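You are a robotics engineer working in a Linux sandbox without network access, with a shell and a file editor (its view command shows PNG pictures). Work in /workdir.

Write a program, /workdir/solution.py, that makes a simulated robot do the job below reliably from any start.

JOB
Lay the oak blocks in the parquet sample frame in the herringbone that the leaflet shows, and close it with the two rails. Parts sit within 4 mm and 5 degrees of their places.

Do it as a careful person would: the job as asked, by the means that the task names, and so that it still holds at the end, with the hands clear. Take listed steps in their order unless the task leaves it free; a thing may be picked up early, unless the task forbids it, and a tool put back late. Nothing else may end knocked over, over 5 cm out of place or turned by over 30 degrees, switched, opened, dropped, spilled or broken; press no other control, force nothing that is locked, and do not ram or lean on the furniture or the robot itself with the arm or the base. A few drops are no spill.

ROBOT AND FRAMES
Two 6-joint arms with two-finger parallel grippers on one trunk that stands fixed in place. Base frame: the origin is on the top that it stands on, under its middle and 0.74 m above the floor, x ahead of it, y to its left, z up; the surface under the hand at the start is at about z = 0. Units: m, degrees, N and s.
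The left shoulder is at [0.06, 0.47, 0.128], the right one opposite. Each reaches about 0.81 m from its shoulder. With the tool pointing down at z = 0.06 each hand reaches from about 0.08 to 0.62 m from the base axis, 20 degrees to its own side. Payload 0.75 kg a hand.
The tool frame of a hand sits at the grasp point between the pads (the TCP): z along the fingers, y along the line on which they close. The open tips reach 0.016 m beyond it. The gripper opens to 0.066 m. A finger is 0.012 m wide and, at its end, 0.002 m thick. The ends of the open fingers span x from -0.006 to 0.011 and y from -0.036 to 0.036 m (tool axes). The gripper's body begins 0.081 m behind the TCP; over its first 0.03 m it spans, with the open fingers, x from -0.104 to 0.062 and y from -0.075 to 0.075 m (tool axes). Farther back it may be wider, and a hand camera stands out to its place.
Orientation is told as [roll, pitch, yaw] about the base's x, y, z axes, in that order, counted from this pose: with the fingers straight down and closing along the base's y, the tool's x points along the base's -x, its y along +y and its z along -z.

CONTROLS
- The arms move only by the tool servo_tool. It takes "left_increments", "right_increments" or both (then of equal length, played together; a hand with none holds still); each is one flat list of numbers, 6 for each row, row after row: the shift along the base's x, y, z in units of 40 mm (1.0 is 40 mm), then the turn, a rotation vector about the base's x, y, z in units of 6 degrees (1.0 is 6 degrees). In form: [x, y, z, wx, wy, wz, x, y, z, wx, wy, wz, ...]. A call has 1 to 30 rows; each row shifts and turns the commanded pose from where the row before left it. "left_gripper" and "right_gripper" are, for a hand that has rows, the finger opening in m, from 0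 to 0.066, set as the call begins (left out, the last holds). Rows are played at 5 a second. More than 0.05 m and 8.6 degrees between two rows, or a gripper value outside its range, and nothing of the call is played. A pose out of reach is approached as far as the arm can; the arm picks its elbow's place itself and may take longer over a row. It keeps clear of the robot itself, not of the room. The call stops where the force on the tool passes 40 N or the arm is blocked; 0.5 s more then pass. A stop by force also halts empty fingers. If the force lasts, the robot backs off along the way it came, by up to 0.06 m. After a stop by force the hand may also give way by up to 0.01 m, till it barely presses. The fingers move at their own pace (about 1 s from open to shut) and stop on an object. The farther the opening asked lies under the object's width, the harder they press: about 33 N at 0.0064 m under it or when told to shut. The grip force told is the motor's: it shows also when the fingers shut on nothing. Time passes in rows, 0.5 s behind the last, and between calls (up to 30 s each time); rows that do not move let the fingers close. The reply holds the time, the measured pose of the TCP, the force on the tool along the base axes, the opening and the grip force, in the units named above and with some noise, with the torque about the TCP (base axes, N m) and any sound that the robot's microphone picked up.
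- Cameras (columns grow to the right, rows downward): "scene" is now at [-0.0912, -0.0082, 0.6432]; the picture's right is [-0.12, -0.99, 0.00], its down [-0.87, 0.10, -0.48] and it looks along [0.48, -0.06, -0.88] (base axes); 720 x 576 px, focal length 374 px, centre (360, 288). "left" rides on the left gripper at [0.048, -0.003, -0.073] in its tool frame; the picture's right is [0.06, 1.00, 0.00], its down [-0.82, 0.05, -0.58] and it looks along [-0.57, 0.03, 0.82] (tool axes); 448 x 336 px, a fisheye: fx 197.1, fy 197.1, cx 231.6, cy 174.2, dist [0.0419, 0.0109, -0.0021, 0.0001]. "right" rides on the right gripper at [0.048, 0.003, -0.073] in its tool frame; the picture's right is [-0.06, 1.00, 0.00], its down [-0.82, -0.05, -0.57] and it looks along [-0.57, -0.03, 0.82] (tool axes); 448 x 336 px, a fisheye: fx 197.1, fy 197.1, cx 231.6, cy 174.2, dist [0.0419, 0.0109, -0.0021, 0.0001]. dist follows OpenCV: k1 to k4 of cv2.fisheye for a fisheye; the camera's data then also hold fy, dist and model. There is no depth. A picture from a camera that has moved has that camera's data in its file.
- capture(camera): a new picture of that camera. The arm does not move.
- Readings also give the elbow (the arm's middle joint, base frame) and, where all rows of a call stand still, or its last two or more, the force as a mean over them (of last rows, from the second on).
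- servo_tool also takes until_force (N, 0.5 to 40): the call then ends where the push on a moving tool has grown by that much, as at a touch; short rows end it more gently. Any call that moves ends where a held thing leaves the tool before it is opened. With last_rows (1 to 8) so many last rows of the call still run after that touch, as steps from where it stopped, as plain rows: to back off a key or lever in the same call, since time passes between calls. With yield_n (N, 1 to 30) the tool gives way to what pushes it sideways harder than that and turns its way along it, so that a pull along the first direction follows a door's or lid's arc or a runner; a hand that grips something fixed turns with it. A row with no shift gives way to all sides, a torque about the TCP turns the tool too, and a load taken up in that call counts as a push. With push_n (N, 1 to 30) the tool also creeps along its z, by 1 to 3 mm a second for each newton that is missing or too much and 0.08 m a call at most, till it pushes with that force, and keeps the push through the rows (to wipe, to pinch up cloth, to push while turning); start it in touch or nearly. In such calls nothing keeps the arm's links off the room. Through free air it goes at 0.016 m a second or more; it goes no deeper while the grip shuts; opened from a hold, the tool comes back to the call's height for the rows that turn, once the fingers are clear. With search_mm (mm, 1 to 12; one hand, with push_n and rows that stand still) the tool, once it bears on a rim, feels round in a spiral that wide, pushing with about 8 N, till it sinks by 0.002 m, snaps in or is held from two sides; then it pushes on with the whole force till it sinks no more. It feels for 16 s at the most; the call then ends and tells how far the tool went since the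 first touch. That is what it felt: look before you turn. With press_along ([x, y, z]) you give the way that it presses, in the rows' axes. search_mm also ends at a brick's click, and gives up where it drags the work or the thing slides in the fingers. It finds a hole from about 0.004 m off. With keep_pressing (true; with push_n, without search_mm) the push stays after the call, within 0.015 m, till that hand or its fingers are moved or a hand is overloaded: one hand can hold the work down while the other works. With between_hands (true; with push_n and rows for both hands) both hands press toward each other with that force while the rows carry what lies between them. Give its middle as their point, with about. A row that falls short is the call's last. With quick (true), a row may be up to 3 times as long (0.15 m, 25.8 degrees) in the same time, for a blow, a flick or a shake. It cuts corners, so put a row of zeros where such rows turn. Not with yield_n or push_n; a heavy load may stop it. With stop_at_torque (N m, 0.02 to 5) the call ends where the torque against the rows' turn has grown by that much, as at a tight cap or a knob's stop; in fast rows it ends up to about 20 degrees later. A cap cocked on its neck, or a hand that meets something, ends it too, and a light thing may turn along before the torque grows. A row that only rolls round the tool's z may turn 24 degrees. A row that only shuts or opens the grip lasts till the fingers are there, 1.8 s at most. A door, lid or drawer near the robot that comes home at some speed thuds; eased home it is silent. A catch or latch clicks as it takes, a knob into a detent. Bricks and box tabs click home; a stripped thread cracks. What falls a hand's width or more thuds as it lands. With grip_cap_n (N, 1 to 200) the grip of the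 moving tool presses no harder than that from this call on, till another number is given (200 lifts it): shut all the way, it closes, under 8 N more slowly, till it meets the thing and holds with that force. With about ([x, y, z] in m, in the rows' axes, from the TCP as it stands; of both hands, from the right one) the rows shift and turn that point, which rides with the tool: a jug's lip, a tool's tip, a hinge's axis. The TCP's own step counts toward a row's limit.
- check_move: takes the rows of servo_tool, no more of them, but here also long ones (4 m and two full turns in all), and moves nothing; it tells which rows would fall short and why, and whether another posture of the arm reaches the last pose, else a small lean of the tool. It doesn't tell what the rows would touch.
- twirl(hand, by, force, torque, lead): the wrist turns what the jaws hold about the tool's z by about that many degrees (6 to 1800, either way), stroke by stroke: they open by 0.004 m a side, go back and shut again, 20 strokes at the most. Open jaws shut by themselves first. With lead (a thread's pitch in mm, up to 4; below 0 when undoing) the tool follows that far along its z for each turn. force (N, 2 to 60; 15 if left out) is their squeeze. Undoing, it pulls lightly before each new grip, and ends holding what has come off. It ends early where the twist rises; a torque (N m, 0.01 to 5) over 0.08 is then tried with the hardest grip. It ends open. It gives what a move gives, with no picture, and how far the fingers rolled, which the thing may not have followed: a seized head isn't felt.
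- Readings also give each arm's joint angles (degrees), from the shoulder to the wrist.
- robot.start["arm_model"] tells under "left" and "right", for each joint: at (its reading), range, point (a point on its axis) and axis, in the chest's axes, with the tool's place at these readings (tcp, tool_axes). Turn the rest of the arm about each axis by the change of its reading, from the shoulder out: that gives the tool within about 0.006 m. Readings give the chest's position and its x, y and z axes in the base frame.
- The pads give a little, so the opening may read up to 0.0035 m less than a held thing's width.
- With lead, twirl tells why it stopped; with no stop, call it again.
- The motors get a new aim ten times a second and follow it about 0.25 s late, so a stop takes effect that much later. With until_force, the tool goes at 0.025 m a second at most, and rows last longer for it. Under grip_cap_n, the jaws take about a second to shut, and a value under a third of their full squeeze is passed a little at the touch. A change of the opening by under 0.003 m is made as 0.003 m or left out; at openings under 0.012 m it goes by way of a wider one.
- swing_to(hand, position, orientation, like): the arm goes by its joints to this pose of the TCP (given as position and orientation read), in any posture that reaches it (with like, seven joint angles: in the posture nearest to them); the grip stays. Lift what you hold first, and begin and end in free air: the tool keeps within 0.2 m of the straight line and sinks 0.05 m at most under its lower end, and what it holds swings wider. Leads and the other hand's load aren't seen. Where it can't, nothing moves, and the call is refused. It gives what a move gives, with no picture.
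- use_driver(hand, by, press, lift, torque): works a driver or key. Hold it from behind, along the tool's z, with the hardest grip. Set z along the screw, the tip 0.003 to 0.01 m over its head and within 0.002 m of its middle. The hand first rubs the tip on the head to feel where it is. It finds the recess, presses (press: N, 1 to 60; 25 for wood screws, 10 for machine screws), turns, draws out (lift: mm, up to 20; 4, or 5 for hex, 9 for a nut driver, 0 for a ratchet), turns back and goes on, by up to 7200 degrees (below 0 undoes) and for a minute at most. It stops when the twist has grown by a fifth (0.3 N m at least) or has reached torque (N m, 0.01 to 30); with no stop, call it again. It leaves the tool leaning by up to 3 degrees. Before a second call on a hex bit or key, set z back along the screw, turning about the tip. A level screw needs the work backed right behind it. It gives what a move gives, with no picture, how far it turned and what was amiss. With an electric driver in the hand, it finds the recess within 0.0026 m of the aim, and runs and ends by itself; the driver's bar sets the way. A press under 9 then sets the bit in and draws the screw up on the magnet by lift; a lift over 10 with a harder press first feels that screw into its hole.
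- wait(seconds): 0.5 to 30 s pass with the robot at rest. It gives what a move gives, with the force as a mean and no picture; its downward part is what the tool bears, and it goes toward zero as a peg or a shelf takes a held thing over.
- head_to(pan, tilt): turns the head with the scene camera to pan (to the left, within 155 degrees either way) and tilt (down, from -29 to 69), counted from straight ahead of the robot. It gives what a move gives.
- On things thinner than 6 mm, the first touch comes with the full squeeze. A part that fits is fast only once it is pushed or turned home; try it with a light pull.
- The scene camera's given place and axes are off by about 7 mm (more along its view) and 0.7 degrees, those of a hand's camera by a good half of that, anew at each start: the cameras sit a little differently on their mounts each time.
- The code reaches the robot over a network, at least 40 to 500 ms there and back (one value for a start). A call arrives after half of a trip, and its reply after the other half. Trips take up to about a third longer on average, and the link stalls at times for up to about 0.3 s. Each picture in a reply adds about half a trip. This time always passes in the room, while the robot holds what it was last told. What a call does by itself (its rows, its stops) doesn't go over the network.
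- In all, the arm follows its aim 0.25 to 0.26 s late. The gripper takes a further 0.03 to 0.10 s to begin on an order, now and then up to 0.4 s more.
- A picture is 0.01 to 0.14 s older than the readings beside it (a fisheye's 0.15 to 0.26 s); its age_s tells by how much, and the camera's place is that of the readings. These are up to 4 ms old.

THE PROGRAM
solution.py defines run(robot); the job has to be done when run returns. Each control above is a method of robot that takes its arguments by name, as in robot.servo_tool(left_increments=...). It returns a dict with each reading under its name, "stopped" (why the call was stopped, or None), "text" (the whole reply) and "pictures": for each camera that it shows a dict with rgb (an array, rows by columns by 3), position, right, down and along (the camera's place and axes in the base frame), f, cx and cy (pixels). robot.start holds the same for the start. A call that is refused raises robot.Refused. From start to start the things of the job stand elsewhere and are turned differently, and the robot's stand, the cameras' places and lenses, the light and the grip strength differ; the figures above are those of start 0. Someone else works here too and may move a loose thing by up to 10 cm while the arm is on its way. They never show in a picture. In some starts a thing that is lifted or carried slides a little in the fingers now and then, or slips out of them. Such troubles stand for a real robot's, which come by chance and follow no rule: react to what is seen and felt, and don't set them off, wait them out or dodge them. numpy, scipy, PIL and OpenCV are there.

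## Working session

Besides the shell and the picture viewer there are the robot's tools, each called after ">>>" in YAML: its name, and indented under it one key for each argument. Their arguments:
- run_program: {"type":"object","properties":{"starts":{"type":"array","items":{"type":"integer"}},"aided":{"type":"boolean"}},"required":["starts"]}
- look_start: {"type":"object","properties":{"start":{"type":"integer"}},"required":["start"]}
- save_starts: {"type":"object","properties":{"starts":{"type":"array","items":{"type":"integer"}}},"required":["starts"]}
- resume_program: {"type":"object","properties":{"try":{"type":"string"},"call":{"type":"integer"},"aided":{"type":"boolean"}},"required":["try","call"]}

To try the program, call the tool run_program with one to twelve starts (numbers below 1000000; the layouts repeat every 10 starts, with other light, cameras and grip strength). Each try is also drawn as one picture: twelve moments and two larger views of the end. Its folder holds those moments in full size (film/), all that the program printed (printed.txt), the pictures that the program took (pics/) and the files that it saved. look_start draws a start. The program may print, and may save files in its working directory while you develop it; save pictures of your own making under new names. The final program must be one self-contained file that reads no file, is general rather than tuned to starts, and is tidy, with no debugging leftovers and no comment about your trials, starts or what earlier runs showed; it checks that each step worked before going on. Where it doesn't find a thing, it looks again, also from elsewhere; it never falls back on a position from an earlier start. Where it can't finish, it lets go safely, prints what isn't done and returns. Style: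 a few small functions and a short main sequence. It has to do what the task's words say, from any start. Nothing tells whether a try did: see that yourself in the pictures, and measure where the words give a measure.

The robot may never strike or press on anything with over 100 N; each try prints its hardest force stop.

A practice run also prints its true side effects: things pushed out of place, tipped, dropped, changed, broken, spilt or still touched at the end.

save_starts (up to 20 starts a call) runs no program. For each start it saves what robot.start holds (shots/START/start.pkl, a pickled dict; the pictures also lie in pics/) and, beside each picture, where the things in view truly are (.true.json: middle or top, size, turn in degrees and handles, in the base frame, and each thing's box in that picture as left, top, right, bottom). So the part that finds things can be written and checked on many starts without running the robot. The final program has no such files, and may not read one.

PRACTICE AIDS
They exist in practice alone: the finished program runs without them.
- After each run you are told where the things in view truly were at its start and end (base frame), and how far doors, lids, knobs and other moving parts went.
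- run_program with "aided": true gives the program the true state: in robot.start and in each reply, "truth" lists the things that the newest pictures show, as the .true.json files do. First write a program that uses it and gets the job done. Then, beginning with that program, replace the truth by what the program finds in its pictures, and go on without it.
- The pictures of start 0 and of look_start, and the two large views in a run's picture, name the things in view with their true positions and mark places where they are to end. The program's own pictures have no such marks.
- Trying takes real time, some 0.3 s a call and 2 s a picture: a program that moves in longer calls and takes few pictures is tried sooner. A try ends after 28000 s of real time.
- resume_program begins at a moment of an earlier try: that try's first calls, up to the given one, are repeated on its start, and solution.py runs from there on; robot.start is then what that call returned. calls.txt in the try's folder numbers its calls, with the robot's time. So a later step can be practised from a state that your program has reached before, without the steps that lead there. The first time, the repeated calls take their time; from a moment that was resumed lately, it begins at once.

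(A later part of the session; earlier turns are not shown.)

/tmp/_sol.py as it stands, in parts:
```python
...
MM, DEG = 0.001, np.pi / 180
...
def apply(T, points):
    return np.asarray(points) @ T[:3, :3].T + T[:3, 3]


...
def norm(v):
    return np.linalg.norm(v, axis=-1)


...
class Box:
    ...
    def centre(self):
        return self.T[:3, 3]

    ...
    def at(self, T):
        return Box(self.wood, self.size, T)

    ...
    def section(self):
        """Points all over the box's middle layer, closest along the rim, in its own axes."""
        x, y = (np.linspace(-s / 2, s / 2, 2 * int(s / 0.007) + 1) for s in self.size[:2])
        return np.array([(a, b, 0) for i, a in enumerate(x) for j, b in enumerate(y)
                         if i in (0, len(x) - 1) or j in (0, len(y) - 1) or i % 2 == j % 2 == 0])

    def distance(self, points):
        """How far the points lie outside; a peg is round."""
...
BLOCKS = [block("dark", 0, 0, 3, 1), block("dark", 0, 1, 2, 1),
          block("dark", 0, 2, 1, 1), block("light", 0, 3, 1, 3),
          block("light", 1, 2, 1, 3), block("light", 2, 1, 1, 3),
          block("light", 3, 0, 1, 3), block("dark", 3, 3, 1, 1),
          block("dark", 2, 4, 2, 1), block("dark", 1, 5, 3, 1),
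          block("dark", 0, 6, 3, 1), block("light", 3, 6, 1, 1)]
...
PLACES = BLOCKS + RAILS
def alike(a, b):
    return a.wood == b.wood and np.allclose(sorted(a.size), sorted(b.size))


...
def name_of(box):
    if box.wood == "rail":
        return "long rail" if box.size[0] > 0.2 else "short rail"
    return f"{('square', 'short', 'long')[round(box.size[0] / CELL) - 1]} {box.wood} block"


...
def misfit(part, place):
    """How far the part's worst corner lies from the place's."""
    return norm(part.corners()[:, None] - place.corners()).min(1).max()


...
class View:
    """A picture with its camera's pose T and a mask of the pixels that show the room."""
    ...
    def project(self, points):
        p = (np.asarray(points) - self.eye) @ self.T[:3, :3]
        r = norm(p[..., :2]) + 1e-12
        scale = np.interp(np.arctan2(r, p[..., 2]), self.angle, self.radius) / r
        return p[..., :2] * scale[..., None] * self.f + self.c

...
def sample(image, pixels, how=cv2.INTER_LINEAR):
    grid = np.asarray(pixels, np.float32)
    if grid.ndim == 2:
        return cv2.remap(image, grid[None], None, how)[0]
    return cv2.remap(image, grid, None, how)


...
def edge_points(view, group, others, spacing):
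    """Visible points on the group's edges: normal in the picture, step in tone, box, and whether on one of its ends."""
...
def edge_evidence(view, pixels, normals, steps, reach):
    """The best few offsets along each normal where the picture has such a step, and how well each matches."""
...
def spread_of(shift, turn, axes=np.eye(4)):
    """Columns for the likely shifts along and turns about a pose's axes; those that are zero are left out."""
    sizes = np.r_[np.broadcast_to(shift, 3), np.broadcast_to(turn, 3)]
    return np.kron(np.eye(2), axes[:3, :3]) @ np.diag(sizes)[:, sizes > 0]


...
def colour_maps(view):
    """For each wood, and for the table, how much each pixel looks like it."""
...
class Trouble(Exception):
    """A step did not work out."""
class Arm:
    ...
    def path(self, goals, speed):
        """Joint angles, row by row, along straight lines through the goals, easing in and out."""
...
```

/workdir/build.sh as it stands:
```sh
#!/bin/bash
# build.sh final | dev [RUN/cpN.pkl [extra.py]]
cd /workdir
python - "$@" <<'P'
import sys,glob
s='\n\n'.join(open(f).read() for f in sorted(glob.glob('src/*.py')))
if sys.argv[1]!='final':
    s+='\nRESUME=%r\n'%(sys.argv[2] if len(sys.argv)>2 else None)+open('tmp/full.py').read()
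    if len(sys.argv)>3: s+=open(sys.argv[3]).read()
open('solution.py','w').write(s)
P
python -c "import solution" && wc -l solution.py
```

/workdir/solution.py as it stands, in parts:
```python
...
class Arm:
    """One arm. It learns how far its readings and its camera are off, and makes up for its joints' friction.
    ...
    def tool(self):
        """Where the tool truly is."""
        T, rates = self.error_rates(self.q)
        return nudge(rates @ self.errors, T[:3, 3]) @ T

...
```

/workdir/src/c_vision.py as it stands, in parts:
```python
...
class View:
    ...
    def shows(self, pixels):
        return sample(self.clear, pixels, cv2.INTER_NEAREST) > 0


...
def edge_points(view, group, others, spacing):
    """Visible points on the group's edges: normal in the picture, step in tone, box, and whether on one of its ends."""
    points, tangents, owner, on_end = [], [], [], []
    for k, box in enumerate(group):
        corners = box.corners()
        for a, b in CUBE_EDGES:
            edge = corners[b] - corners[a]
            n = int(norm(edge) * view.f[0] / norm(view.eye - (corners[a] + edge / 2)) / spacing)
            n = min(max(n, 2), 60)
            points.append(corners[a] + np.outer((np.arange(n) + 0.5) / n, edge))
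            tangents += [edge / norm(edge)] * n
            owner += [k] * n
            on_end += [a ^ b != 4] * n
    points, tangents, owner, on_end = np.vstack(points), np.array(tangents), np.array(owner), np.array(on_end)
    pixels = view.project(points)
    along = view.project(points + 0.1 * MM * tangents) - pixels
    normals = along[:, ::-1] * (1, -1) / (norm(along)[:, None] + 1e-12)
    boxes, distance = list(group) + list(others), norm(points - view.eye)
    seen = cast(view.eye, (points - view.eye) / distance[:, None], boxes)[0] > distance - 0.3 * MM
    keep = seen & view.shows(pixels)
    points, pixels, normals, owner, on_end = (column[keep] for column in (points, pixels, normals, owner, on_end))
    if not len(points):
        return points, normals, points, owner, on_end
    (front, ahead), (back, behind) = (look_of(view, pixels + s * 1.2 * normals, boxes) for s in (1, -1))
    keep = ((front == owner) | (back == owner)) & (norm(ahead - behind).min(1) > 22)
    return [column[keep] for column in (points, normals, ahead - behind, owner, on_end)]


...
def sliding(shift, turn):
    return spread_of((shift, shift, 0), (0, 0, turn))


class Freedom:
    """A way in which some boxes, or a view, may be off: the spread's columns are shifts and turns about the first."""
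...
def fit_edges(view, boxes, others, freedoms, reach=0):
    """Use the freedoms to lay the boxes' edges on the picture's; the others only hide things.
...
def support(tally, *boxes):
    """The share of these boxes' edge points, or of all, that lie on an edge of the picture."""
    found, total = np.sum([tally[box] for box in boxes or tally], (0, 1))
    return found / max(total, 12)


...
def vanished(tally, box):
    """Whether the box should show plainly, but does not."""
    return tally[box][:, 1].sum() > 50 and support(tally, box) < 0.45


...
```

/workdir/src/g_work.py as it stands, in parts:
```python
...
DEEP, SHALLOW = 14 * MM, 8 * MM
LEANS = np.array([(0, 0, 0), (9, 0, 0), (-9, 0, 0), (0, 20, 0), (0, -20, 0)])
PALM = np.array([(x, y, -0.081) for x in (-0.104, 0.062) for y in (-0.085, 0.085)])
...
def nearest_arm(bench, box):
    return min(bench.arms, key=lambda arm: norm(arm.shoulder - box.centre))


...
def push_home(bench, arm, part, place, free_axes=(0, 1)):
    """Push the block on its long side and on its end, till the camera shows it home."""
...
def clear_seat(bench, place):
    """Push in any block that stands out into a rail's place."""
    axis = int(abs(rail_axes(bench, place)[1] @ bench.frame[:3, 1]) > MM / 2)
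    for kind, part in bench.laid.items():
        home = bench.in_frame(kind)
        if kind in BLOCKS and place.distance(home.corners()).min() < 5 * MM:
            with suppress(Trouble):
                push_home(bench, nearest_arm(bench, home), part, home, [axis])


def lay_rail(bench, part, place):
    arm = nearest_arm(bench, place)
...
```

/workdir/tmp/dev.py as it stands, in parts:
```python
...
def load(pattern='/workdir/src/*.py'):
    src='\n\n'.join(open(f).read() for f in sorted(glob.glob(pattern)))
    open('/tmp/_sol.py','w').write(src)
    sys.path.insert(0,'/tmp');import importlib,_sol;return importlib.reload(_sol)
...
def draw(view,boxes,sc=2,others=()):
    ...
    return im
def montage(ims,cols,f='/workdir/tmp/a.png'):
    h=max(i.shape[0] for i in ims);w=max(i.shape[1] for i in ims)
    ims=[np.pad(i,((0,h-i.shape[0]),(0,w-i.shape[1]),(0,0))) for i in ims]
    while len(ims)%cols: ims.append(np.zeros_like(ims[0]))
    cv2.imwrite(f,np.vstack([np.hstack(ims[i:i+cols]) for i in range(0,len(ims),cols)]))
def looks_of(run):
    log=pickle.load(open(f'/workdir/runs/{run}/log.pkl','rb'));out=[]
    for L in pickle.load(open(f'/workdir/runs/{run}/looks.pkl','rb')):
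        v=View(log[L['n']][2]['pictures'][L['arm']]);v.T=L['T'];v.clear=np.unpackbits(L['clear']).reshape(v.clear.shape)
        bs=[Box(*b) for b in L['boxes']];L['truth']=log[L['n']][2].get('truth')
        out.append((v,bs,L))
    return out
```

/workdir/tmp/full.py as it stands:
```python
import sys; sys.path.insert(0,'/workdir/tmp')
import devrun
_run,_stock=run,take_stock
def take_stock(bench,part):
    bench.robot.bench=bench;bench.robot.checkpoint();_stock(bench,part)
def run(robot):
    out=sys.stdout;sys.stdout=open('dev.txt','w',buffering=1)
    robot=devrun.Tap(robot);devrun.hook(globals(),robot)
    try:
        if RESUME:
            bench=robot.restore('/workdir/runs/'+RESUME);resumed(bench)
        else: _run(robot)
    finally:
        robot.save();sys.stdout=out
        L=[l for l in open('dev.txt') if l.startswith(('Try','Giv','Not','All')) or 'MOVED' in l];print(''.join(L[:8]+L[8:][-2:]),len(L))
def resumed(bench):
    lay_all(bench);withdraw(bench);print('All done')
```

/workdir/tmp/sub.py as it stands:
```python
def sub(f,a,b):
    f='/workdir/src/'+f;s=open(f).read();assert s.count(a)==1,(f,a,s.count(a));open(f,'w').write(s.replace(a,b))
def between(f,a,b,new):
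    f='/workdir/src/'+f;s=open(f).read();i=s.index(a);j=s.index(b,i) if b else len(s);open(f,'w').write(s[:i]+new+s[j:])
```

```bash
cd /workdir && grep -n "look4[5-9]\|look5[0-9]\|Trouble\|Try" runs/019_start13/printed.txt | cut -c1-210 | tail -14
cat > /tmp/t5.py <<'E'
import sys;sys.path.insert(0,'/workdir/tmp')
from dev import *
rows=[]
for run in sys.argv[1:]:
  for i,(v,bs,L) in enumerate(looks_of(run)):
    pts,n,st,idx,end=edge_points(v,bs,[],4)
    off,ma=edge_evidence(v,v.project(pts),n,st,4);ok=((ma>0.12)&(np.abs(off)<1.2)).any(1)
    for k,b in enumerate(bs):
        if k<3 or k==L['load'] or norm(b.centre-v.eye)>.35: continue
        s,e=(idx==k)&~end,(idx==k)&end
        rows.append((ok[s].sum(),s.sum(),ok[e].sum(),e.sum(),b.centre[2]>.015,run,i,name_of(b),b.centre.round(3),round(norm(b.centre-v.eye),3)))
pickle.dump(rows,open('/tmp/rows.pkl','wb'))
for laid in (0,1):
  for a in (0,2):
    R=sorted([r for r in rows if r[4]==laid and r[a+1]>=14],key=lambda r:r[a]/r[a+1]);print('laid',laid,'ends' if a else 'sides',len(R))
    for r in R[:9]: print('  ',*r)
E
python /tmp/t5.py 025_start14 025_start19 025_start23 024_start10 024_start15 024_start16 024_start17
```

```text
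27:Trying again: the right camera does not show the short dark block.
laid 0 sides 1091
   0 62 0 57 False 025_start19 15 short dark block [0.36 0.32 0.01] 0.139
   6 14 18 18 False 024_start15 3 long light block [0.23 0.31 0.01] 0.314
   16 27 5 5 False 024_start10 38 long dark block [ 0.42 -0.37  0.01] 0.246
   25 41 13 13 False 024_start10 12 long light block [0.22 0.21 0.01] 0.182
   10 16 8 9 False 025_start23 3 long light block [0.26 0.29 0.01] 0.336
   14 22 10 10 False 025_start23 3 long light block [0.24 0.21 0.01] 0.27
   21 31 13 13 False 024_start10 31 short rail [0.29 0.15 0.01] 0.292
   21 31 30 30 False 024_start15 87 square light block [0.14 0.   0.01] 0.197
   15 22 22 25 False 024_start16 11 square light block [0.31 0.29 0.01] 0.205
laid 0 ends 566
   0 62 0 57 False 025_start19 15 short dark block [0.36 0.32 0.01] 0.139
   58 58 21 40 False 024_start17 15 long light block [0.29 0.3  0.01] 0.215
   40 40 15 27 False 025_start19 17 long light block [0.22 0.29 0.01] 0.303
   20 26 10 18 False 024_start10 41 long light block [0.22 0.21 0.01] 0.278
   40 40 17 29 False 025_start19 18 long light block [0.22 0.29 0.01] 0.299
   44 44 19 32 False 025_start23 24 long light block [0.25 0.29 0.01] 0.274
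   55 73 21 34 False 024_start15 17 long light block [0.23 0.31 0.01] 0.254
   7 9 10 16 False 024_start16 1 long light block [0.2  0.29 0.01] 0.271
   1 2 9 14 False 025_start23 26 long light block [0.24 0.21 0.01] 0.292
laid 1 sides 1722
   16 39 3 4 True 024_start16 97 long dark block [ 0.3  -0.07  0.02] 0.149
   15 35 5 5 True 025_start23 106 long dark block [ 0.3  -0.17  0.02] 0.15
   7 16 17 18 True 024_start10 96 long dark block [ 0.34 -0.2   0.02] 0.155
   21 44 32 32 True 024_start16 90 long dark block [ 0.3  -0.07  0.02] 0.166
   20 41 24 27 True 024_start15 85 long dark block [ 0.34 -0.11  0.02] 0.148
   11 22 29 33 True 025_start23 99 long dark block [ 0.3  -0.17  0.02] 0.176
   21 42 20 29 True 024_start15 84 long dark block [ 0.34 -0.11  0.02] 0.149
   15 30 18 19 True 024_start15 92 long dark block [ 0.33 -0.11  0.02] 0.153
   14 28 16 16 True 024_start16 75 long dark block [ 0.34 -0.12  0.02] 0.153
laid 1 ends 1329
   37 37 29 44 True 024_start17 51 square dark block [0.27 0.01 0.02] 0.167
   0 0 10 15 True 025_start19 77 long light block [0.26 0.11 0.02] 0.224
   12 22 10 15 True 024_start16 98 long dark block [ 0.3  -0.07  0.02] 0.185
   21 42 20 29 True 024_start15 84 long dark block [ 0.34 -0.11  0.02] 0.149
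   27 27 38 54 True 024_start16 75 square light block [ 0.25 -0.12  0.02] 0.146
   9 9 19 26 True 024_start10 50 short dark block [0.36 0.   0.02] 0.238
   71 74 18 24 True 024_start10 88 long dark block [ 0.34 -0.21  0.02] 0.182
   60 71 33 43 True 024_start17 18 short dark block [0.36 0.08 0.02] 0.162
   29 29 30 39 True 024_start15 92 square light block [ 0.25 -0.12  0.02] 0.147
```

```bash
cd /workdir && cat > tmp/show.py <<'E'
import sys;sys.path.insert(0,'/workdir/tmp')
from dev import *
ims=[]
for a in sys.argv[1:]:
    run,idx=a.split(':');LL=looks_of(run)
    for i in idx.split(','):
        v,bs,L=LL[int(i)];im=draw(v,bs);cv2.putText(im,f'{run}:{i}',(5,20),0,.7,(0,255,255),2);ims.append(im)
montage(ims,2)
E
python tmp/show.py 024_start16:97,90,75 024_start15:85
```

```text
(no output)
```

View /workdir/tmp/a.png

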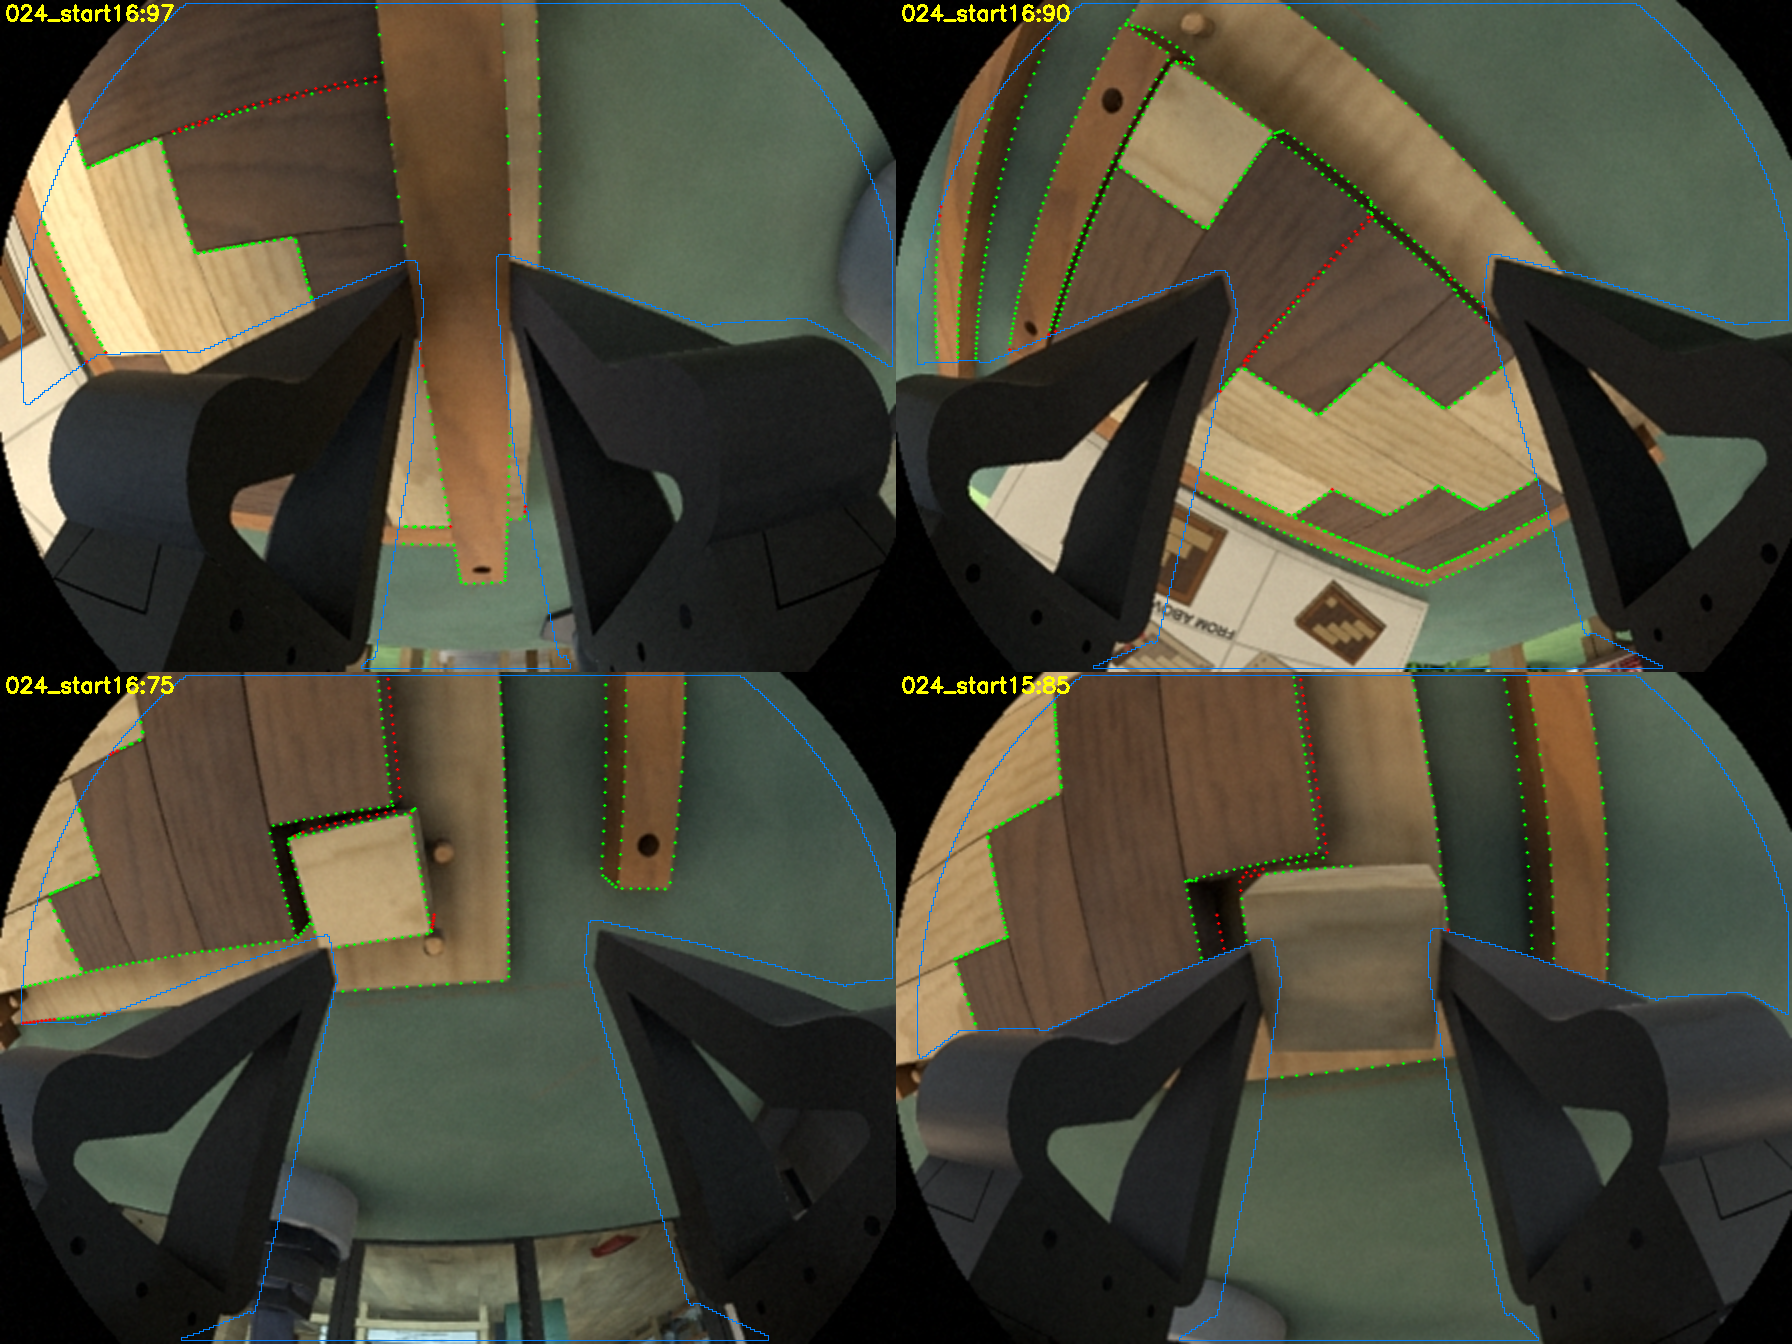

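```bash
cd /workdir && python - <<'E'
import sys; sys.path.insert(0,'tmp')
from sub import *
sub('c_vision.py','''    keep = seen & view.shows(pixels)
''','''    keep, woods = seen & view.shows(pixels), np.array([box.wood for box in group])[owner]
    for k, box in enumerate(boxes):
        seam = (box.distance(points) < 2 * MM) & (owner != k) & (woods == box.wood)
        keep &= ~seam
''')
E
cat > tmp/t_vanish.py <<'E'
import sys;sys.path.insert(0,'/workdir/tmp')
from dev import *
P,A=[],[]
def count(v,bs,b,free=True):
    T=[x.T for x in bs];tl=fit_edges(v,bs,[],[Freedom([b],sliding(.4*MM,.2*DEG))])
    for x,t in zip(bs,T): x.T=t
    return tl
for run in sys.argv[1:]:
  for i,(v,bs,L) in enumerate(looks_of(run)):
    if L['part'] is None or bs[L['part']].centre[2]<.015: continue
    pl=[p.at(L['frame']@p.T) for p in BLOCKS];there=[next((b for b in bs if alike(b,p) and misfit(b,p)<.003),None) for p in pl]
    n=next((k for k,t in enumerate(there) if t is None),12)
    if n==0 or not any(bs[L['part']] is t for t in there): continue
    tl=count(v,bs,there[0])
    for k in range(n): P.append((run,i,k,*tl[there[k]].ravel()))
    if n<12: A.append((run,i,n,*count(v,bs+[pl[n]],pl[n])[pl[n]].ravel()))
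pickle.dump((P,A),open('/tmp/van.pkl','wb'))
E
python tmp/t_vanish.py 025_start14 025_start19 025_start23 024_start10 024_start15 024_start16 024_start17 024_start11
python - <<'E'
import pickle,numpy as np
P,A=pickle.load(open('/tmp/van.pkl','rb'))
for k in range(12):
    p=np.array([r[3:] for r in P if r[2]==k]);a=np.array([r[3:] for r in A if r[2]==k]).reshape(-1,4)
    f=lambda x:np.minimum((x[:,0]+3)/(x[:,1]+3),(x[:,2]+3)/(x[:,3]+3));g=lambda x:(x[:,0]+x[:,2]+3)/(x[:,1]+x[:,3]+3)
    print(k,'present min %.2f %.2f'%(f(p).min(),g(p).min()),'absent',np.sort(f(a)).round(2)[[0,len(a)//2,-1]] if len(a) else '',np.sort(g(a)).round(2)[[0,len(a)//2,-1]] if len(a) else '',np.median(a,0) if len(a) else '')
E
```

```text
0 present min 0.78 0.82 absent   
1 present min 0.80 0.80 absent [0.09 0.09 0.09] [0.09 0.09 0.09] [ 0.  0.  0. 30.]
2 present min 0.79 0.80 absent [0.09 0.09 0.13] [0.08 0.09 0.11] [ 0.  6.  0. 30.]
3 present min 0.86 0.88 absent [0.04 0.04 0.05] [0.03 0.03 0.05] [ 0.  79.5  0.  23.5]
4 present min 0.69 0.86 absent [0.18 0.19 0.2 ] [0.1  0.11 0.12] [ 0. 12.  0. 12.]
5 present min 0.80 0.80 absent [0.18 0.19 0.25] [0.1  0.11 0.25] [ 0.  11.5  0.  12. ]
6 present min 0.75 0.75 absent [0.18 0.2  0.2 ] [0.1  0.12 0.13] [ 0. 10.  0. 12.]
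7 present min 0.68 0.82 absent [0.3  0.33 0.36] [0.33 0.47 0.5 ] [13. 14. 13. 45.]
8 present min 0.72 0.80 absent [0.09 0.09 0.17] [0.09 0.28 0.33] [ 9. 10.  0. 30.]
9 present min 0.80 0.86 absent [0.09 0.09 0.12] [0.09 0.09 0.12] [ 0.  0.  0. 29.]
10 present min 0.61 0.69 absent [0.09 0.09 0.1 ] [0.09 0.09 0.1 ] [ 0.  0.  0. 29.]
11 present min 0.67 0.71 absent [0.09 0.09 0.1 ] [0.05 0.05 0.05] [ 0. 27.  0. 29.]
```

```bash
cd /workdir && python /tmp/t5.py 025_start14 025_start19 025_start23 024_start10 024_start11 024_start12 024_start15 024_start16 024_start17 >/dev/null; python - <<'E'
import pickle,numpy as np
R=pickle.load(open('/tmp/rows.pkl','rb'));f=lambda r:min((r[0]+5)/(r[1]+5),(r[2]+5)/(r[3]+5))
print(len(R))
for r in sorted(R,key=f)[:22]: print('%.2f'%f(r),*r)
E
```

```text
7727
0.07 0 64 0 31 False 024_start11 16 short dark block [0.416 0.274 0.01 ] 0.134
0.07 0 62 0 57 False 025_start19 15 short dark block [0.364 0.321 0.01 ] 0.139
0.31 0 11 0 0 False 025_start19 94 long rail [ 0.428 -0.204  0.01 ] 0.314
0.31 0 11 4 10 True 024_start12 81 long dark block [ 0.332 -0.117  0.022] 0.128
0.40 1 10 0 0 False 024_start17 33 long dark block [ 0.507 -0.287  0.01 ] 0.344
0.42 0 0 0 7 True 024_start12 105 square dark block [0.374 0.05  0.022] 0.226
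0.45 0 6 0 0 False 025_start19 45 long rail [ 0.428 -0.205  0.01 ] 0.293
0.45 0 0 0 6 True 025_start23 63 short dark block [ 0.362 -0.     0.022] 0.217
0.46 0 1 1 8 False 024_start10 10 square dark block [0.299 0.402 0.01 ] 0.298
0.50 0 5 9 11 False 024_start10 20 square light block [0.419 0.292 0.01 ] 0.174
0.50 39 42 4 13 True 024_start12 101 short rail [ 0.309 -0.152  0.022] 0.152
0.50 17 18 0 5 True 024_start12 105 long light block [ 0.374 -0.034  0.022] 0.205
0.53 3 10 0 2 False 024_start12 24 long rail [ 0.442 -0.193  0.01 ] 0.272
0.54 20 41 20 23 True 024_start15 85 long dark block [ 0.335 -0.111  0.022] 0.148
0.55 3 3 1 6 False 024_start17 1 long light block [0.287 0.374 0.01 ] 0.339
0.55 6 15 18 21 False 024_start12 17 square light block [0.381 0.371 0.01 ] 0.149
0.55 21 42 15 24 True 024_start15 84 long dark block [ 0.335 -0.111  0.022] 0.149
0.56 20 20 0 4 True 024_start11 87 long dark block [ 0.302 -0.074  0.022] 0.15
0.56 0 4 0 1 False 024_start15 2 short rail [0.327 0.228 0.01 ] 0.211
0.56 0 4 0 0 True 024_start16 65 square dark block [0.384 0.051 0.022] 0.218
0.57 7 16 15 16 True 024_start10 96 long dark block [ 0.337 -0.205  0.022] 0.155
0.57 23 44 45 55 False 024_start11 16 square light block [0.413 0.355 0.01 ] 0.143
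```

```bash
cd /workdir && cat > tmp/t_laidcol.py <<'E'
import sys;sys.path.insert(0,'/workdir/tmp')
from dev import *
P,A=[],[]
for run in sys.argv[1:]:
    log=pickle.load(open(f'/workdir/runs/{run}/log.pkl','rb'));import os,re
    cps=sorted(int(f[2:-4]) for f in os.listdir(f'runs/{run}') if re.match(r'cp\d+.pkl',f))
    for n in cps:
        d=pickle.load(open(f'runs/{run}/cp{n}.pkl','rb'));r=next((r for k,kw,r in log[n:] if k=='capture' and kw['camera']=='scene'),None)
        if r is None: continue
        v=View(r['pictures']['scene']);parts=[Box(*b) for b in d['parts']];fx=[Box(*b) for b in d['fixed']]
        fit_edges(v, fx+parts, [], [Freedom([v], spread_of(7 * MM, 0.7 * DEG))], 14);maps=colour_maps(v)
        for k,pl in enumerate(PLACES):
            b=parts[d['laid'][k]] if k in d['laid'] else pl.at(d['frame']@pl.T)
            top = apply(b.T, b.section() * (0.9, 0.6, 0) + (0, 0, b.size[2] / 2))
            (P if k in d['laid'] else A).append((k,sample(maps[b.wood],v.project(top)).mean(),run,n))
for k in range(14):
    p=sorted(r[1:] for r in P if r[0]==k);a=sorted(r[1:] for r in A if r[0]==k);print(k,PLACES[k].wood,'present',p[:1],'absent',a[-1:],np.median([x[0] for x in a]))
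E
python tmp/t_laidcol.py 025_start14 025_start19 025_start23 024_start10 024_start15 024_start16 024_start17 024_start11 024_start12
```

```text
0 dark present [(np.float32(0.9448455), '025_start14', 431)] absent [(np.float32(0.56075925), '025_start14', 44)] 0.5064332
1 dark present [(np.float32(0.7829593), '024_start17', 609)] absent [(np.float32(0.6293876), '025_start23', 95)] 0.4515447
2 dark present [(np.float32(0.70839787), '024_start17', 196)] absent [(np.float32(0.6009261), '025_start23', 139)] 0.32579538
3 light present [(np.float32(1.0), '024_start10', 243)] absent [(np.float32(0.34418544), '024_start10', 41)] 0.077199474
4 light present [(np.float32(0.9870723), '024_start12', 614)] absent [(np.float32(1.0), '024_start16', 79)] 0.8799085
5 light present [(np.float32(0.986139), '025_start19', 643)] absent [(np.float32(0.9914149), '024_start12', 43)] 0.6348346
6 light present [(np.float32(0.9767713), '024_start17', 609)] absent [(np.float32(0.92452574), '024_start10', 41)] 0.59075487
7 dark present [(np.float32(0.8059839), '025_start19', 400)] absent [(np.float32(0.6146348), '025_start23', 388)] 0.0
8 dark present [(np.float32(0.889562), '025_start19', 480)] absent [(np.float32(0.5546936), '024_start17', 360)] 0.005694832
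9 dark present [(np.float32(0.92850536), '025_start19', 578)] absent [(np.float32(0.53509134), '024_start17', 397)] 0.13157672
10 dark present [(np.float32(0.81247133), '025_start14', 468)] absent [(np.float32(0.613429), '024_start17', 436)] 0.2304878
11 light present [(np.float32(0.9075223), '024_start10', 601)] absent [(np.float32(0.99915063), '024_start11', 41)] 0.9669299
12 rail present [(np.float32(0.9426518), '024_start11', 629)] absent [(np.float32(0.15475444), '024_start12', 514)] 0.10374005
13 rail present [] absent [(np.float32(0.79244745), '024_start12', 685)] 0.029706938
```

```bash
cd /workdir && python - <<'E'
import sys; sys.path.insert(0,'tmp')
from sub import *
sub('c_vision.py','''    return tally[box][:, 1].sum() > 50 and support(tally, box) < 0.45
''','''    faint = tally[box][:, 1].sum() > 50 and support(tally, box) < 0.45
    return faint or any(found + 5 < 0.28 * (total + 5) for found, total in tally[box])
''')
sub('g_work.py','''                push_home(bench, nearest_arm(bench, home), part, home, [axis])
''','''                push_home(bench, nearest_arm(bench, home), part, home, [axis])
    if any(kind not in bench.laid for kind in BLOCKS):
        raise Trouble("a block is missing from the frame")
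''')
sub('g_work.py','''(0, 20, 0), (0, -20, 0)])''','''(0, 20, 0), (0, -20, 0), (0, 35, 0), (0, -35, 0)])''')
E
export OMP_NUM_THREADS=1 OPENBLAS_NUM_THREADS=1
python tmp/t_moved.py 110 111 112 113 114 > /tmp/m1.txt & sleep 2; python tmp/t_moved.py 115 116 117 118 119 > /tmp/m2.txt; wait; cat /tmp/m1.txt /tmp/m2.txt
```

```text
110 long dark block [ 98.47 352.29] yaw 19 room 78 radius [123.8  823.25]
110 long dark block [ 92.65 333.72] yaw 19 room 69 radius [140.08 804.45]
420 2
118 long light block [  73.96 -342.41] yaw -4 room 74 radius [812.53 128.35]
118 long light block [  65.25 -340.62] yaw -4 room 82 radius [810.64 129.48]
420 2
```

```bash
cd /workdir && cat > tmp/x_drop.py <<'E'

import os
_rng=np.random.default_rng(int(os.getcwd().split('start')[-1])+1000*int(os.getcwd().split('/')[-1][:3]));_send=Arm.send;_P=0.22
def _send2(arm,commands,opening=None):
    if arm.load and len(commands)>9 and norm(commands[0][:2,3]-commands[-1][:2,3])>.08 and _rng.random()<_P:
        k=int(len(commands)*_rng.uniform(.3,1.05));_send(arm,commands[:k],opening)
        part,arm.load=arm.load,None;print('INJECT drop',name_of(part),(arm.tool@arm.in_hand)[:3,3]*1e3,'call',arm.robot.n)
        _send(arm,[arm.command]*2,arm.opening+8*MM);arm.load=part;_send(arm,[arm.command]*4,0)
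    return _send(arm,commands,opening)
Arm.send=_send2
E
sed -i "s/print(''.join(L\[:8\]+L\[8:\]\[-2:\]),len(L))/print(''.join(L[:6]+L[6:][-2:]),len(L))/" tmp/full.py
./build.sh dev "" tmp/x_drop.py; grep -n RESUME= solution.py
```

```text
1531:RESUME=''
Traceback (most recent call last):
  File "<string>", line 1, in <module>
    import solution
  File "/workdir/solution.py", line 1551, in <module>
    _rng=np.random.default_rng(int(os.getcwd().split('start')[-1])+1000*int(os.getcwd().split('/')[-1][:3]));_send=Arm.send;_P=0.22
                               ~~~^^^^^^^^^^^^^^^^^^^^^^^^^^^^^^^^
ValueError: invalid literal for int() with base 10: '/workdir'
```

>>> run_program:
  starts: [18,146,151,169,133,122]
  aided: true

```text
start 18: the program crashed; ended at 1301 s after 739 calls; force stops 0; side effects: none; picture: runs/030_start18/film.png
truly, at the start (base frame, m): long light oak block middle [0.258, 0.305, 0.01], turned 4.0 degrees; long light oak block middle [0.273, -0.263, 0.01], turned 0.0 degrees; long light oak block middle [0.281, 0.382, 0.01], turned 2.0 degrees; square light oak block middle [0.39, 0.347, 0.01], turned -8.0 degrees; square dark oak block middle [0.509, -0.34, 0.01], turned 12.0 degrees; long light oak block middle [0.128, -0.3, 0.01], turned -4.0 degrees; long dark oak block middle [0.266, 0.479, 0.01], turned -23.0 degrees; short dark oak block middle [0.427, 0.28, 0.01], turned 5.0 degrees; short dark oak block middle [0.333, -0.356, 0.01], turned -3.0 degrees; long dark oak block middle [0.242, -0.458, 0.01], turned -26.0 degrees; square dark oak block middle [0.401, 0.481, 0.01], turned 16.0 degrees; long dark oak block middle [0.438, -0.278, 0.01], turned -1.0 degrees; short frame rail middle [0.324,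 0.22, 0.01], turned 6.0 degrees; long frame rail middle [0.392, -0.207, 0.01], turned -3.0 degrees
truly, at the end (base frame, m): long light oak block middle [0.3, 0.053, 0.022], turned 90.0 degrees; long light oak block middle [0.342, 0.011, 0.022], turned 90.0 degrees; long light oak block middle [0.258, 0.094, 0.022], turned 90.0 degrees; square light oak block middle [0.258, -0.114, 0.022], turned -90.0 degrees; square dark oak block middle [0.258, 0.011, 0.022], turned 0.0 degrees; long light oak block middle [0.383, -0.03, 0.022], turned 90.0 degrees; long dark oak block middle [0.341, 0.137, 0.022], turned 0.0 degrees; short dark oak block middle [0.362, 0.095, 0.022], turned 180.0 degrees; short dark oak block middle [0.279, -0.031, 0.022], turned 0.0 degrees; long dark oak block middle [0.341, -0.114, 0.022], turned 0.0 degrees; square dark oak block middle [0.383, 0.053, 0.022], turned 0.0 degrees; long dark oak block middle [0.3, -0.072, 0.022], turned 180.0 degrees; short frame rail middle [0.174, -0.022, 0.01], turned -99.0 degrees; long frame rail middle [0.392, -0.207, 0.01], turned -3.0 degrees
   # 543 MOVED square light oak block [0.171, -0.029, 0.01] -52.0 t 954.5
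Trying again: the square light block slipped out of the right hand.
   # 580 MOVED square light oak block [0.192, -0.063, 0.018] 91.0 t 1018.3
Trying again: the square light block slipped out of the right hand.
Trying again: the short rail slipped out of the right hand.
 5
Traceback (most recent call last):
  File "solution.py", line 1543, in run
    else: _run(robot)
          ~~~~^^^^^^^
  File "solution.py", line 1522, in run
    lay_all(bench)
    ~~~~~~~^^^^^^^
  File "solution.py", line 1504, in lay_all
    (lay_rail if kind in RAILS else lay_block)(bench, part, bench.in_frame(kind))
    ~~~~~~~~~~~~~~~~~~~~~~~~~~~~~~~~~~~~~~~~~~^^^^^^^^^^^^^^^^^^^^^^^^^^^^^^^^^^^
  File "solution.py", line 1430, in lay_rail
    arm = bring(bench, part, place, SHALLOW)
  File "solution.py", line 1222, in bring
    pick(bench, arm, part, depth if direct else DEEP)
    ~~~~^^^^^^^^^^^^^^^^^^^^^^^^^^^^^^^^^^^^^^^^^^^^^
  File "solution.py", line 1122, in pick
    hold, opening = approach(bench, arm, part, depth)
                    ~~~~~~~~^^^^^^^^^^^^^^^^^^^^^^^^^
  File "solution.py", line 1113, in approach
    bench.look(arm, part)
    ~~~~~~~~~~^^^^^^^^^^^
  File "/workdir/tmp/devrun.py", line 84, in look2
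    v=bench.view;tap.looks.append(dict(n=tap.n,T=v.T,P0=P0,fallen=k.get('fallen'),clear=np.packbits(v.clear),frame=bench.frame,arm=arm.name,boxes=[(b.wood,b.size,b.T) for b in bench.fixed+bench.parts],part=(bench.fixed+bench.parts).index(part) if part else None,load=(bench.fixed+bench.parts).index(arm.load) if arm.load else None))
                                                                                                                                                                                                              ~~~~~~~~~~~~~~~~~~~~~~~~~~~~~~~^^^^^^
ValueError: Box(wood='rail', size=array([0.2, 0. , 0. ]), T=array([[ 0.2, -1. , -0.1,  0.2],
       [ 1. ,  0.2,  0. , -0. ],
       [ 0. , -0.1,  1. ,  0. ],
       [ 0. ,  0. ,  0. ,  1. ]])) is not in list

start 146: the program ran to its end; ended at 1353 s after 751 calls; force stops 0; side effects: none; picture: runs/030_start146/film.png
truly, at the start (base frame, m): long light oak block middle [0.197, 0.294, 0.01], turned -10.0 degrees; long light oak block middle [0.16, -0.253, 0.01], turned -30.0 degrees; long light oak block middle [0.271, 0.375, 0.01], turned 0.0 degrees; square light oak block middle [0.31, 0.294, 0.01], turned 18.0 degrees; square dark oak block middle [0.378, -0.444, 0.01], turned -12.0 degrees; long light oak block middle [0.234, -0.354, 0.01], turned 3.0 degrees; long dark oak block middle [0.262, 0.44, 0.01], turned 6.0 degrees; short dark oak block middle [0.397, 0.286, 0.01], turned -7.0 degrees; short dark oak block middle [0.479, -0.374, 0.01], turned -26.0 degrees; long dark oak block middle [0.261, -0.457, 0.01], turned 26.0 degrees; square dark oak block middle [0.383, 0.361, 0.01], turned -27.0 degrees; long dark oak block middle [0.461, -0.281, 0.01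], turned 10.0 degrees; short frame rail middle [0.268, 0.217, 0.01], turned -3.0 degrees; long frame rail middle [0.402, -0.221, 0.01], turned 1.0 degrees; parquet leaflet middle [0.583, 0.065, 0.133], turned -95.0 degrees
truly, at the end (base frame, m): long light oak block middle [0.3, 0.053, 0.022], turned 90.0 degrees; long light oak block middle [0.342, 0.011, 0.022], turned 90.0 degrees; long light oak block middle [0.258, 0.094, 0.022], turned 90.0 degrees; square light oak block middle [0.258, -0.114, 0.022], turned 90.0 degrees; square dark oak block middle [0.259, 0.011, 0.022], turned 0.0 degrees; long light oak block middle [0.384, -0.03, 0.022], turned 90.0 degrees; long dark oak block middle [0.341, 0.136, 0.022], turned 0.0 degrees; short dark oak block middle [0.363, 0.095, 0.022], turned -180.0 degrees; short dark oak block middle [0.279, -0.031, 0.022], turned -180.0 degrees; long dark oak block middle [0.341, -0.114, 0.022], turned 0.0 degrees; square dark oak block middle [0.384, 0.053, 0.022], turned -180.0 degrees; long dark oak block middle [0.3, -0.073, 0.022], turned 0.0 degrees; short frame rail middle [0.32, -0.149, 0.022], turned -180.0 degrees; long frame rail middle [0.224, -0.001, 0.022], turned -90.0 degrees
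   # 134 MOVED square dark oak block [0.467, 0.372, 0.01] -24.0 t 247.5
Trying again: the left camera does not show the square dark block.
Trying again: the long light block slipped out of the left hand.
All blocks and both rails are in place.
 4

start 151: the program ran to its end; ended at 2717 s after 1410 calls; force stops 0; side effects: none; picture: runs/030_start151/film.png
truly, at the start (base frame, m): long light oak block middle [0.251, 0.305, 0.01], turned -8.0 degrees; long light oak block middle [0.263, -0.289, 0.01], turned 3.0 degrees; long light oak block middle [0.265, 0.37, 0.01], turned 0.0 degrees; square light oak block middle [0.406, 0.357, 0.01], turned 6.0 degrees; square dark oak block middle [0.415, -0.42, 0.01], turned -13.0 degrees; long light oak block middle [0.231, -0.35, 0.01], turned 1.0 degrees; long dark oak block middle [0.259, 0.465, 0.01], turned -21.0 degrees; short dark oak block middle [0.41, 0.277, 0.01], turned -37.0 degrees; short dark oak block middle [0.384, -0.351, 0.01], turned 0.0 degrees; long dark oak block middle [0.261, -0.465, 0.01], turned 28.0 degrees; square dark oak block middle [0.379, 0.478, 0.01], turned 34.0 degrees; long dark oak block middle [0.43, -0.283, 0.01], turned -1.0 degrees; short frame rail middle [0.238, 0.222, 0.01], turned 3.0 degrees; long frame rail middle [0.32, -0.211, 0.01], turned 6.0 degrees
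truly, at the end (base frame, m): long light oak block middle [0.3, 0.053, 0.022], turned 90.0 degrees; long light oak block middle [0.342, 0.011, 0.022], turned 90.0 degrees; long light oak block middle [0.258, 0.094, 0.022], turned 90.0 degrees; square light oak block middle [0.146, -0.029, 0.021], turned 89.0 degrees; square dark oak block middle [0.258, 0.011, 0.022], turned -90.0 degrees; long light oak block middle [0.383, -0.03, 0.022], turned 90.0 degrees; long dark oak block middle [0.342, 0.137, 0.022], turned 0.0 degrees; short dark oak block middle [0.362, 0.095, 0.022], turned 0.0 degrees; short dark oak block middle [0.279, -0.031, 0.022], turned 0.0 degrees; long dark oak block middle [0.341, -0.114, 0.022], turned 0.0 degrees; square dark oak block middle [0.383, 0.053, 0.022], turned 180.0 degrees; long dark oak block middle [0.3, -0.072, 0.022], turned 180.0 degrees; short frame rail middle [0.238, 0.222, 0.01], turned 3.0 degrees; long frame rail middle [0.32, -0.211, 0.01], turned 6.0 degrees
Trying again: the square dark block slipped out of the left hand.
Trying again: the square dark block lay on its edge and was turned over.
   # 193 MOVED square dark oak block [0.366, 0.2, 0.027] 44.0 t 365.6
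Trying again: the square dark block slipped out of the left hand.
   # 620 MOVED square light oak block [0.193, -0.08, 0.02] -42.0 t 1190.2
Trying again: the square light block slipped out of the right hand.
Giving up: the fingers did not close on the square light block.
Not laid: square light block, short rail, long rail.
 36

start 169: the program ran to its end; ended at 1832 s after 948 calls; force stops 2, the hardest at 40 N; side effects: none; picture: runs/030_start169/film.png
truly, at the start (base frame, m): long light oak block middle [0.223, 0.283, 0.01], turned 1.0 degrees; long light oak block middle [0.269, -0.284, 0.01], turned 1.0 degrees; long light oak block middle [0.195, 0.357, 0.01], turned 14.0 degrees; square light oak block middle [0.427, 0.386, 0.01], turned -5.0 degrees; square dark oak block middle [0.336, -0.373, 0.01], turned -14.0 degrees; long light oak block middle [0.227, -0.354, 0.01], turned -2.0 degrees; long dark oak block middle [0.26, 0.432, 0.01], turned 1.0 degrees; short dark oak block middle [0.362, 0.31, 0.01], turned 2.0 degrees; short dark oak block middle [0.42, -0.349, 0.01], turned 2.0 degrees; long dark oak block middle [0.25, -0.446, 0.01], turned -2.0 degrees; square dark oak block middle [0.428, 0.486, 0.01], turned -18.0 degrees; long dark oak block middle [0.43, -0.281, 0.01], turned 3.0 degrees; short frame rail middle [0.411, 0.238, 0.01], turned 2.0 degrees; long frame rail middle [0.429, -0.213, 0.01], turned 5.0 degrees; parquet leaflet middle [0.633, 0.065, 0.133], turned -91.0 degrees
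truly, at the end (base frame, m): long light oak block middle [0.3, 0.053, 0.022], turned 90.0 degrees; long light oak block middle [0.342, 0.011, 0.022], turned 90.0 degrees; long light oak block middle [0.258, 0.095, 0.022], turned 90.0 degrees; square light oak block middle [0.258, -0.114, 0.022], turned 180.0 degrees; square dark oak block middle [0.258, 0.011, 0.022], turned 90.0 degrees; long light oak block middle [0.384, -0.03, 0.022], turned 90.0 degrees; long dark oak block middle [0.341, 0.137, 0.022], turned 0.0 degrees; short dark oak block middle [0.362, 0.095, 0.022], turned 0.0 degrees; short dark oak block middle [0.279, -0.031, 0.022], turned 0.0 degrees; long dark oak block middle [0.342, -0.114, 0.022], turned 0.0 degrees; square dark oak block middle [0.383, 0.053, 0.022], turned 0.0 degrees; long dark oak block middle [0.3, -0.072, 0.022], turned 0.0 degrees; short frame rail middle [0.32, -0.149, 0.022], turned 0.0 degrees; long frame rail middle [0.225, -0.001, 0.022], turned -90.0 degrees
Trying again: the square dark block slipped out of the left hand.
   # 278 MOVED long light oak block [0.276, -0.193, 0.028] 22.0 t 518.3
Trying again: the long light block slipped out of the right hand.
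Trying again: the fingers did not get down around the long light block.
Trying again: the right arm was stopped on its way.
Trying again: the right arm was stopped on its way.
Trying again: the square light block slipped out of the left hand.
All blocks and both rails are in place.
 13

start 133: the program ran to its end; ended at 1551 s after 861 calls; force stops 0; side effects: parquet long rail is still touched; picture: runs/030_start133/film.png
truly, at the start (base frame, m): long light oak block middle [0.241, 0.201, 0.01], turned 10.0 degrees; long light oak block middle [0.261, -0.385, 0.01], turned -1.0 degrees; long light oak block middle [0.254, 0.285, 0.01], turned 0.0 degrees; square light oak block middle [0.469, 0.131, 0.01], turned -7.0 degrees; square dark oak block middle [0.502, -0.54, 0.01], turned 25.0 degrees; long light oak block middle [0.254, -0.453, 0.01], turned -2.0 degrees; long dark oak block middle [0.219, 0.371, 0.01], turned -7.0 degrees; short dark oak block middle [0.381, 0.192, 0.01], turned 3.0 degrees; short dark oak block middle [0.501, -0.452, 0.01], turned 0.0 degrees; long dark oak block middle [0.221, -0.566, 0.01], turned -19.0 degrees; square dark oak block middle [0.469, 0.298, 0.01], turned 4.0 degrees; long dark oak block middle [0.438, -0.371, 0.01], turned 8.0 degrees; short frame rail middle [0.305, 0.133, 0.01], turned -3.0 degrees; long frame rail middle [0.372, -0.303, 0.01], turned 3.0 degrees; parquet leaflet middle [0.62, -0.018, 0.133], turned -91.0 degrees
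truly, at the end (base frame, m): long light oak block middle [0.3, -0.047, 0.022], turned -90.0 degrees; long light oak block middle [0.342, -0.089, 0.022], turned 90.0 degrees; long light oak block middle [0.258, -0.006, 0.022], turned 90.0 degrees; square light oak block middle [0.258, -0.214, 0.022], turned -90.0 degrees; square dark oak block middle [0.258, -0.089, 0.022], turned -90.0 degrees; long light oak block middle [0.383, -0.13, 0.022], turned 90.0 degrees; long dark oak block middle [0.341, 0.037, 0.022], turned 0.0 degrees; short dark oak block middle [0.362, -0.005, 0.022], turned 180.0 degrees; short dark oak block middle [0.279, -0.131, 0.022], turned 0.0 degrees; long dark oak block middle [0.341, -0.214, 0.022], turned 0.0 degrees; square dark oak block middle [0.383, -0.047, 0.022], turned 180.0 degrees; long dark oak block middle [0.3, -0.172, 0.022], turned 0.0 degrees; short frame rail middle [0.32, -0.249, 0.022], turned 180.0 degrees; long frame rail middle [0.149, -0.103, 0.036], turned 89.0 degrees
   # 313 MOVED long light oak block [0.245, -0.036, 0.022] -81.0 t 565.5
Trying again: the long light block slipped out of the right hand.
   # 603 MOVED square light oak block [0.131, 0.007, 0.01] 92.0 t 1074.6
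Trying again: the square light block slipped out of the left hand.
Trying again: the square light block has slid in the fingers.
Trying again: the long rail slipped out of the right hand.
Giving up: there is no room to put the long rail down.
Not laid: long rail.
 34

start 122: the program ran to its end; ended at 1331 s after 719 calls; force stops 4, the hardest at 52 N; side effects: none; picture: runs/030_start122/film.png
truly, at the start (base frame, m): long light oak block middle [0.215, 0.294, 0.01], turned 11.0 degrees; long light oak block middle [0.212, -0.251, 0.01], turned 23.0 degrees; long light oak block middle [0.211, 0.386, 0.01], turned 1.0 degrees; square light oak block middle [0.388, 0.372, 0.01], turned -30.0 degrees; square dark oak block middle [0.434, -0.453, 0.01], turned -7.0 degrees; long light oak block middle [0.24, -0.34, 0.01], turned -4.0 degrees; long dark oak block middle [0.245, 0.477, 0.01], turned -22.0 degrees; short dark oak block middle [0.375, 0.296, 0.01], turned 8.0 degrees; short dark oak block middle [0.428, -0.361, 0.01], turned -6.0 degrees; long dark oak block middle [0.244, -0.456, 0.01], turned -23.0 degrees; square dark oak block middle [0.511, 0.393, 0.01], turned 11.0 degrees; long dark oak block middle [0.457, -0.285, 0.01], turned 4.0 degrees; short frame rail middle [0.335, 0.232, 0.01], turned 1.0 degrees; long frame rail middle [0.452, -0.189, 0.01], turned 11.0 degrees
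truly, at the end (base frame, m): long light oak block middle [0.299, 0.053, 0.022], turned 90.0 degrees; long light oak block middle [0.342, 0.011, 0.022], turned 90.0 degrees; long light oak block middle [0.136, -0.002, 0.01], turned -90.0 degrees; square light oak block middle [0.388, 0.372, 0.01], turned -30.0 degrees; square dark oak block middle [0.434, -0.453, 0.01], turned -7.0 degrees; long light oak block middle [0.383, -0.03, 0.022], turned 90.0 degrees; long dark oak block middle [0.341, 0.136, 0.022], turned 0.0 degrees; short dark oak block middle [0.362, 0.095, 0.022], turned 0.0 degrees; short dark oak block middle [0.428, -0.361, 0.01], turned -6.0 degrees; long dark oak block middle [0.244, -0.456, 0.01], turned -23.0 degrees; square dark oak block middle [0.383, 0.053, 0.022], turned -90.0 degrees; long dark oak block middle [0.457, -0.285, 0.01], turned 4.0 degrees; short frame rail middle [0.335, 0.234, 0.01], turned 2.0 degrees; long frame rail middle [0.452, -0.189, 0.01], turned 11.0 degrees
   # 94 MOVED short dark oak block [0.365, 0.212, 0.022] 2.0 t 183.5
Trying again: the short dark block slipped out of the left hand.
Trying again: the left arm was stopped on its way.
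Trying again: a long dark block is no longer where it was.
Trying again: the left arm was stopped on its way.
Trying again: the left arm was stopped on its way.
Giving up: the left arm does not reach far enough.
Not laid: long light block, square dark block, short dark block, long dark block, long dark block, square light block, short rail, long rail.
 34
```

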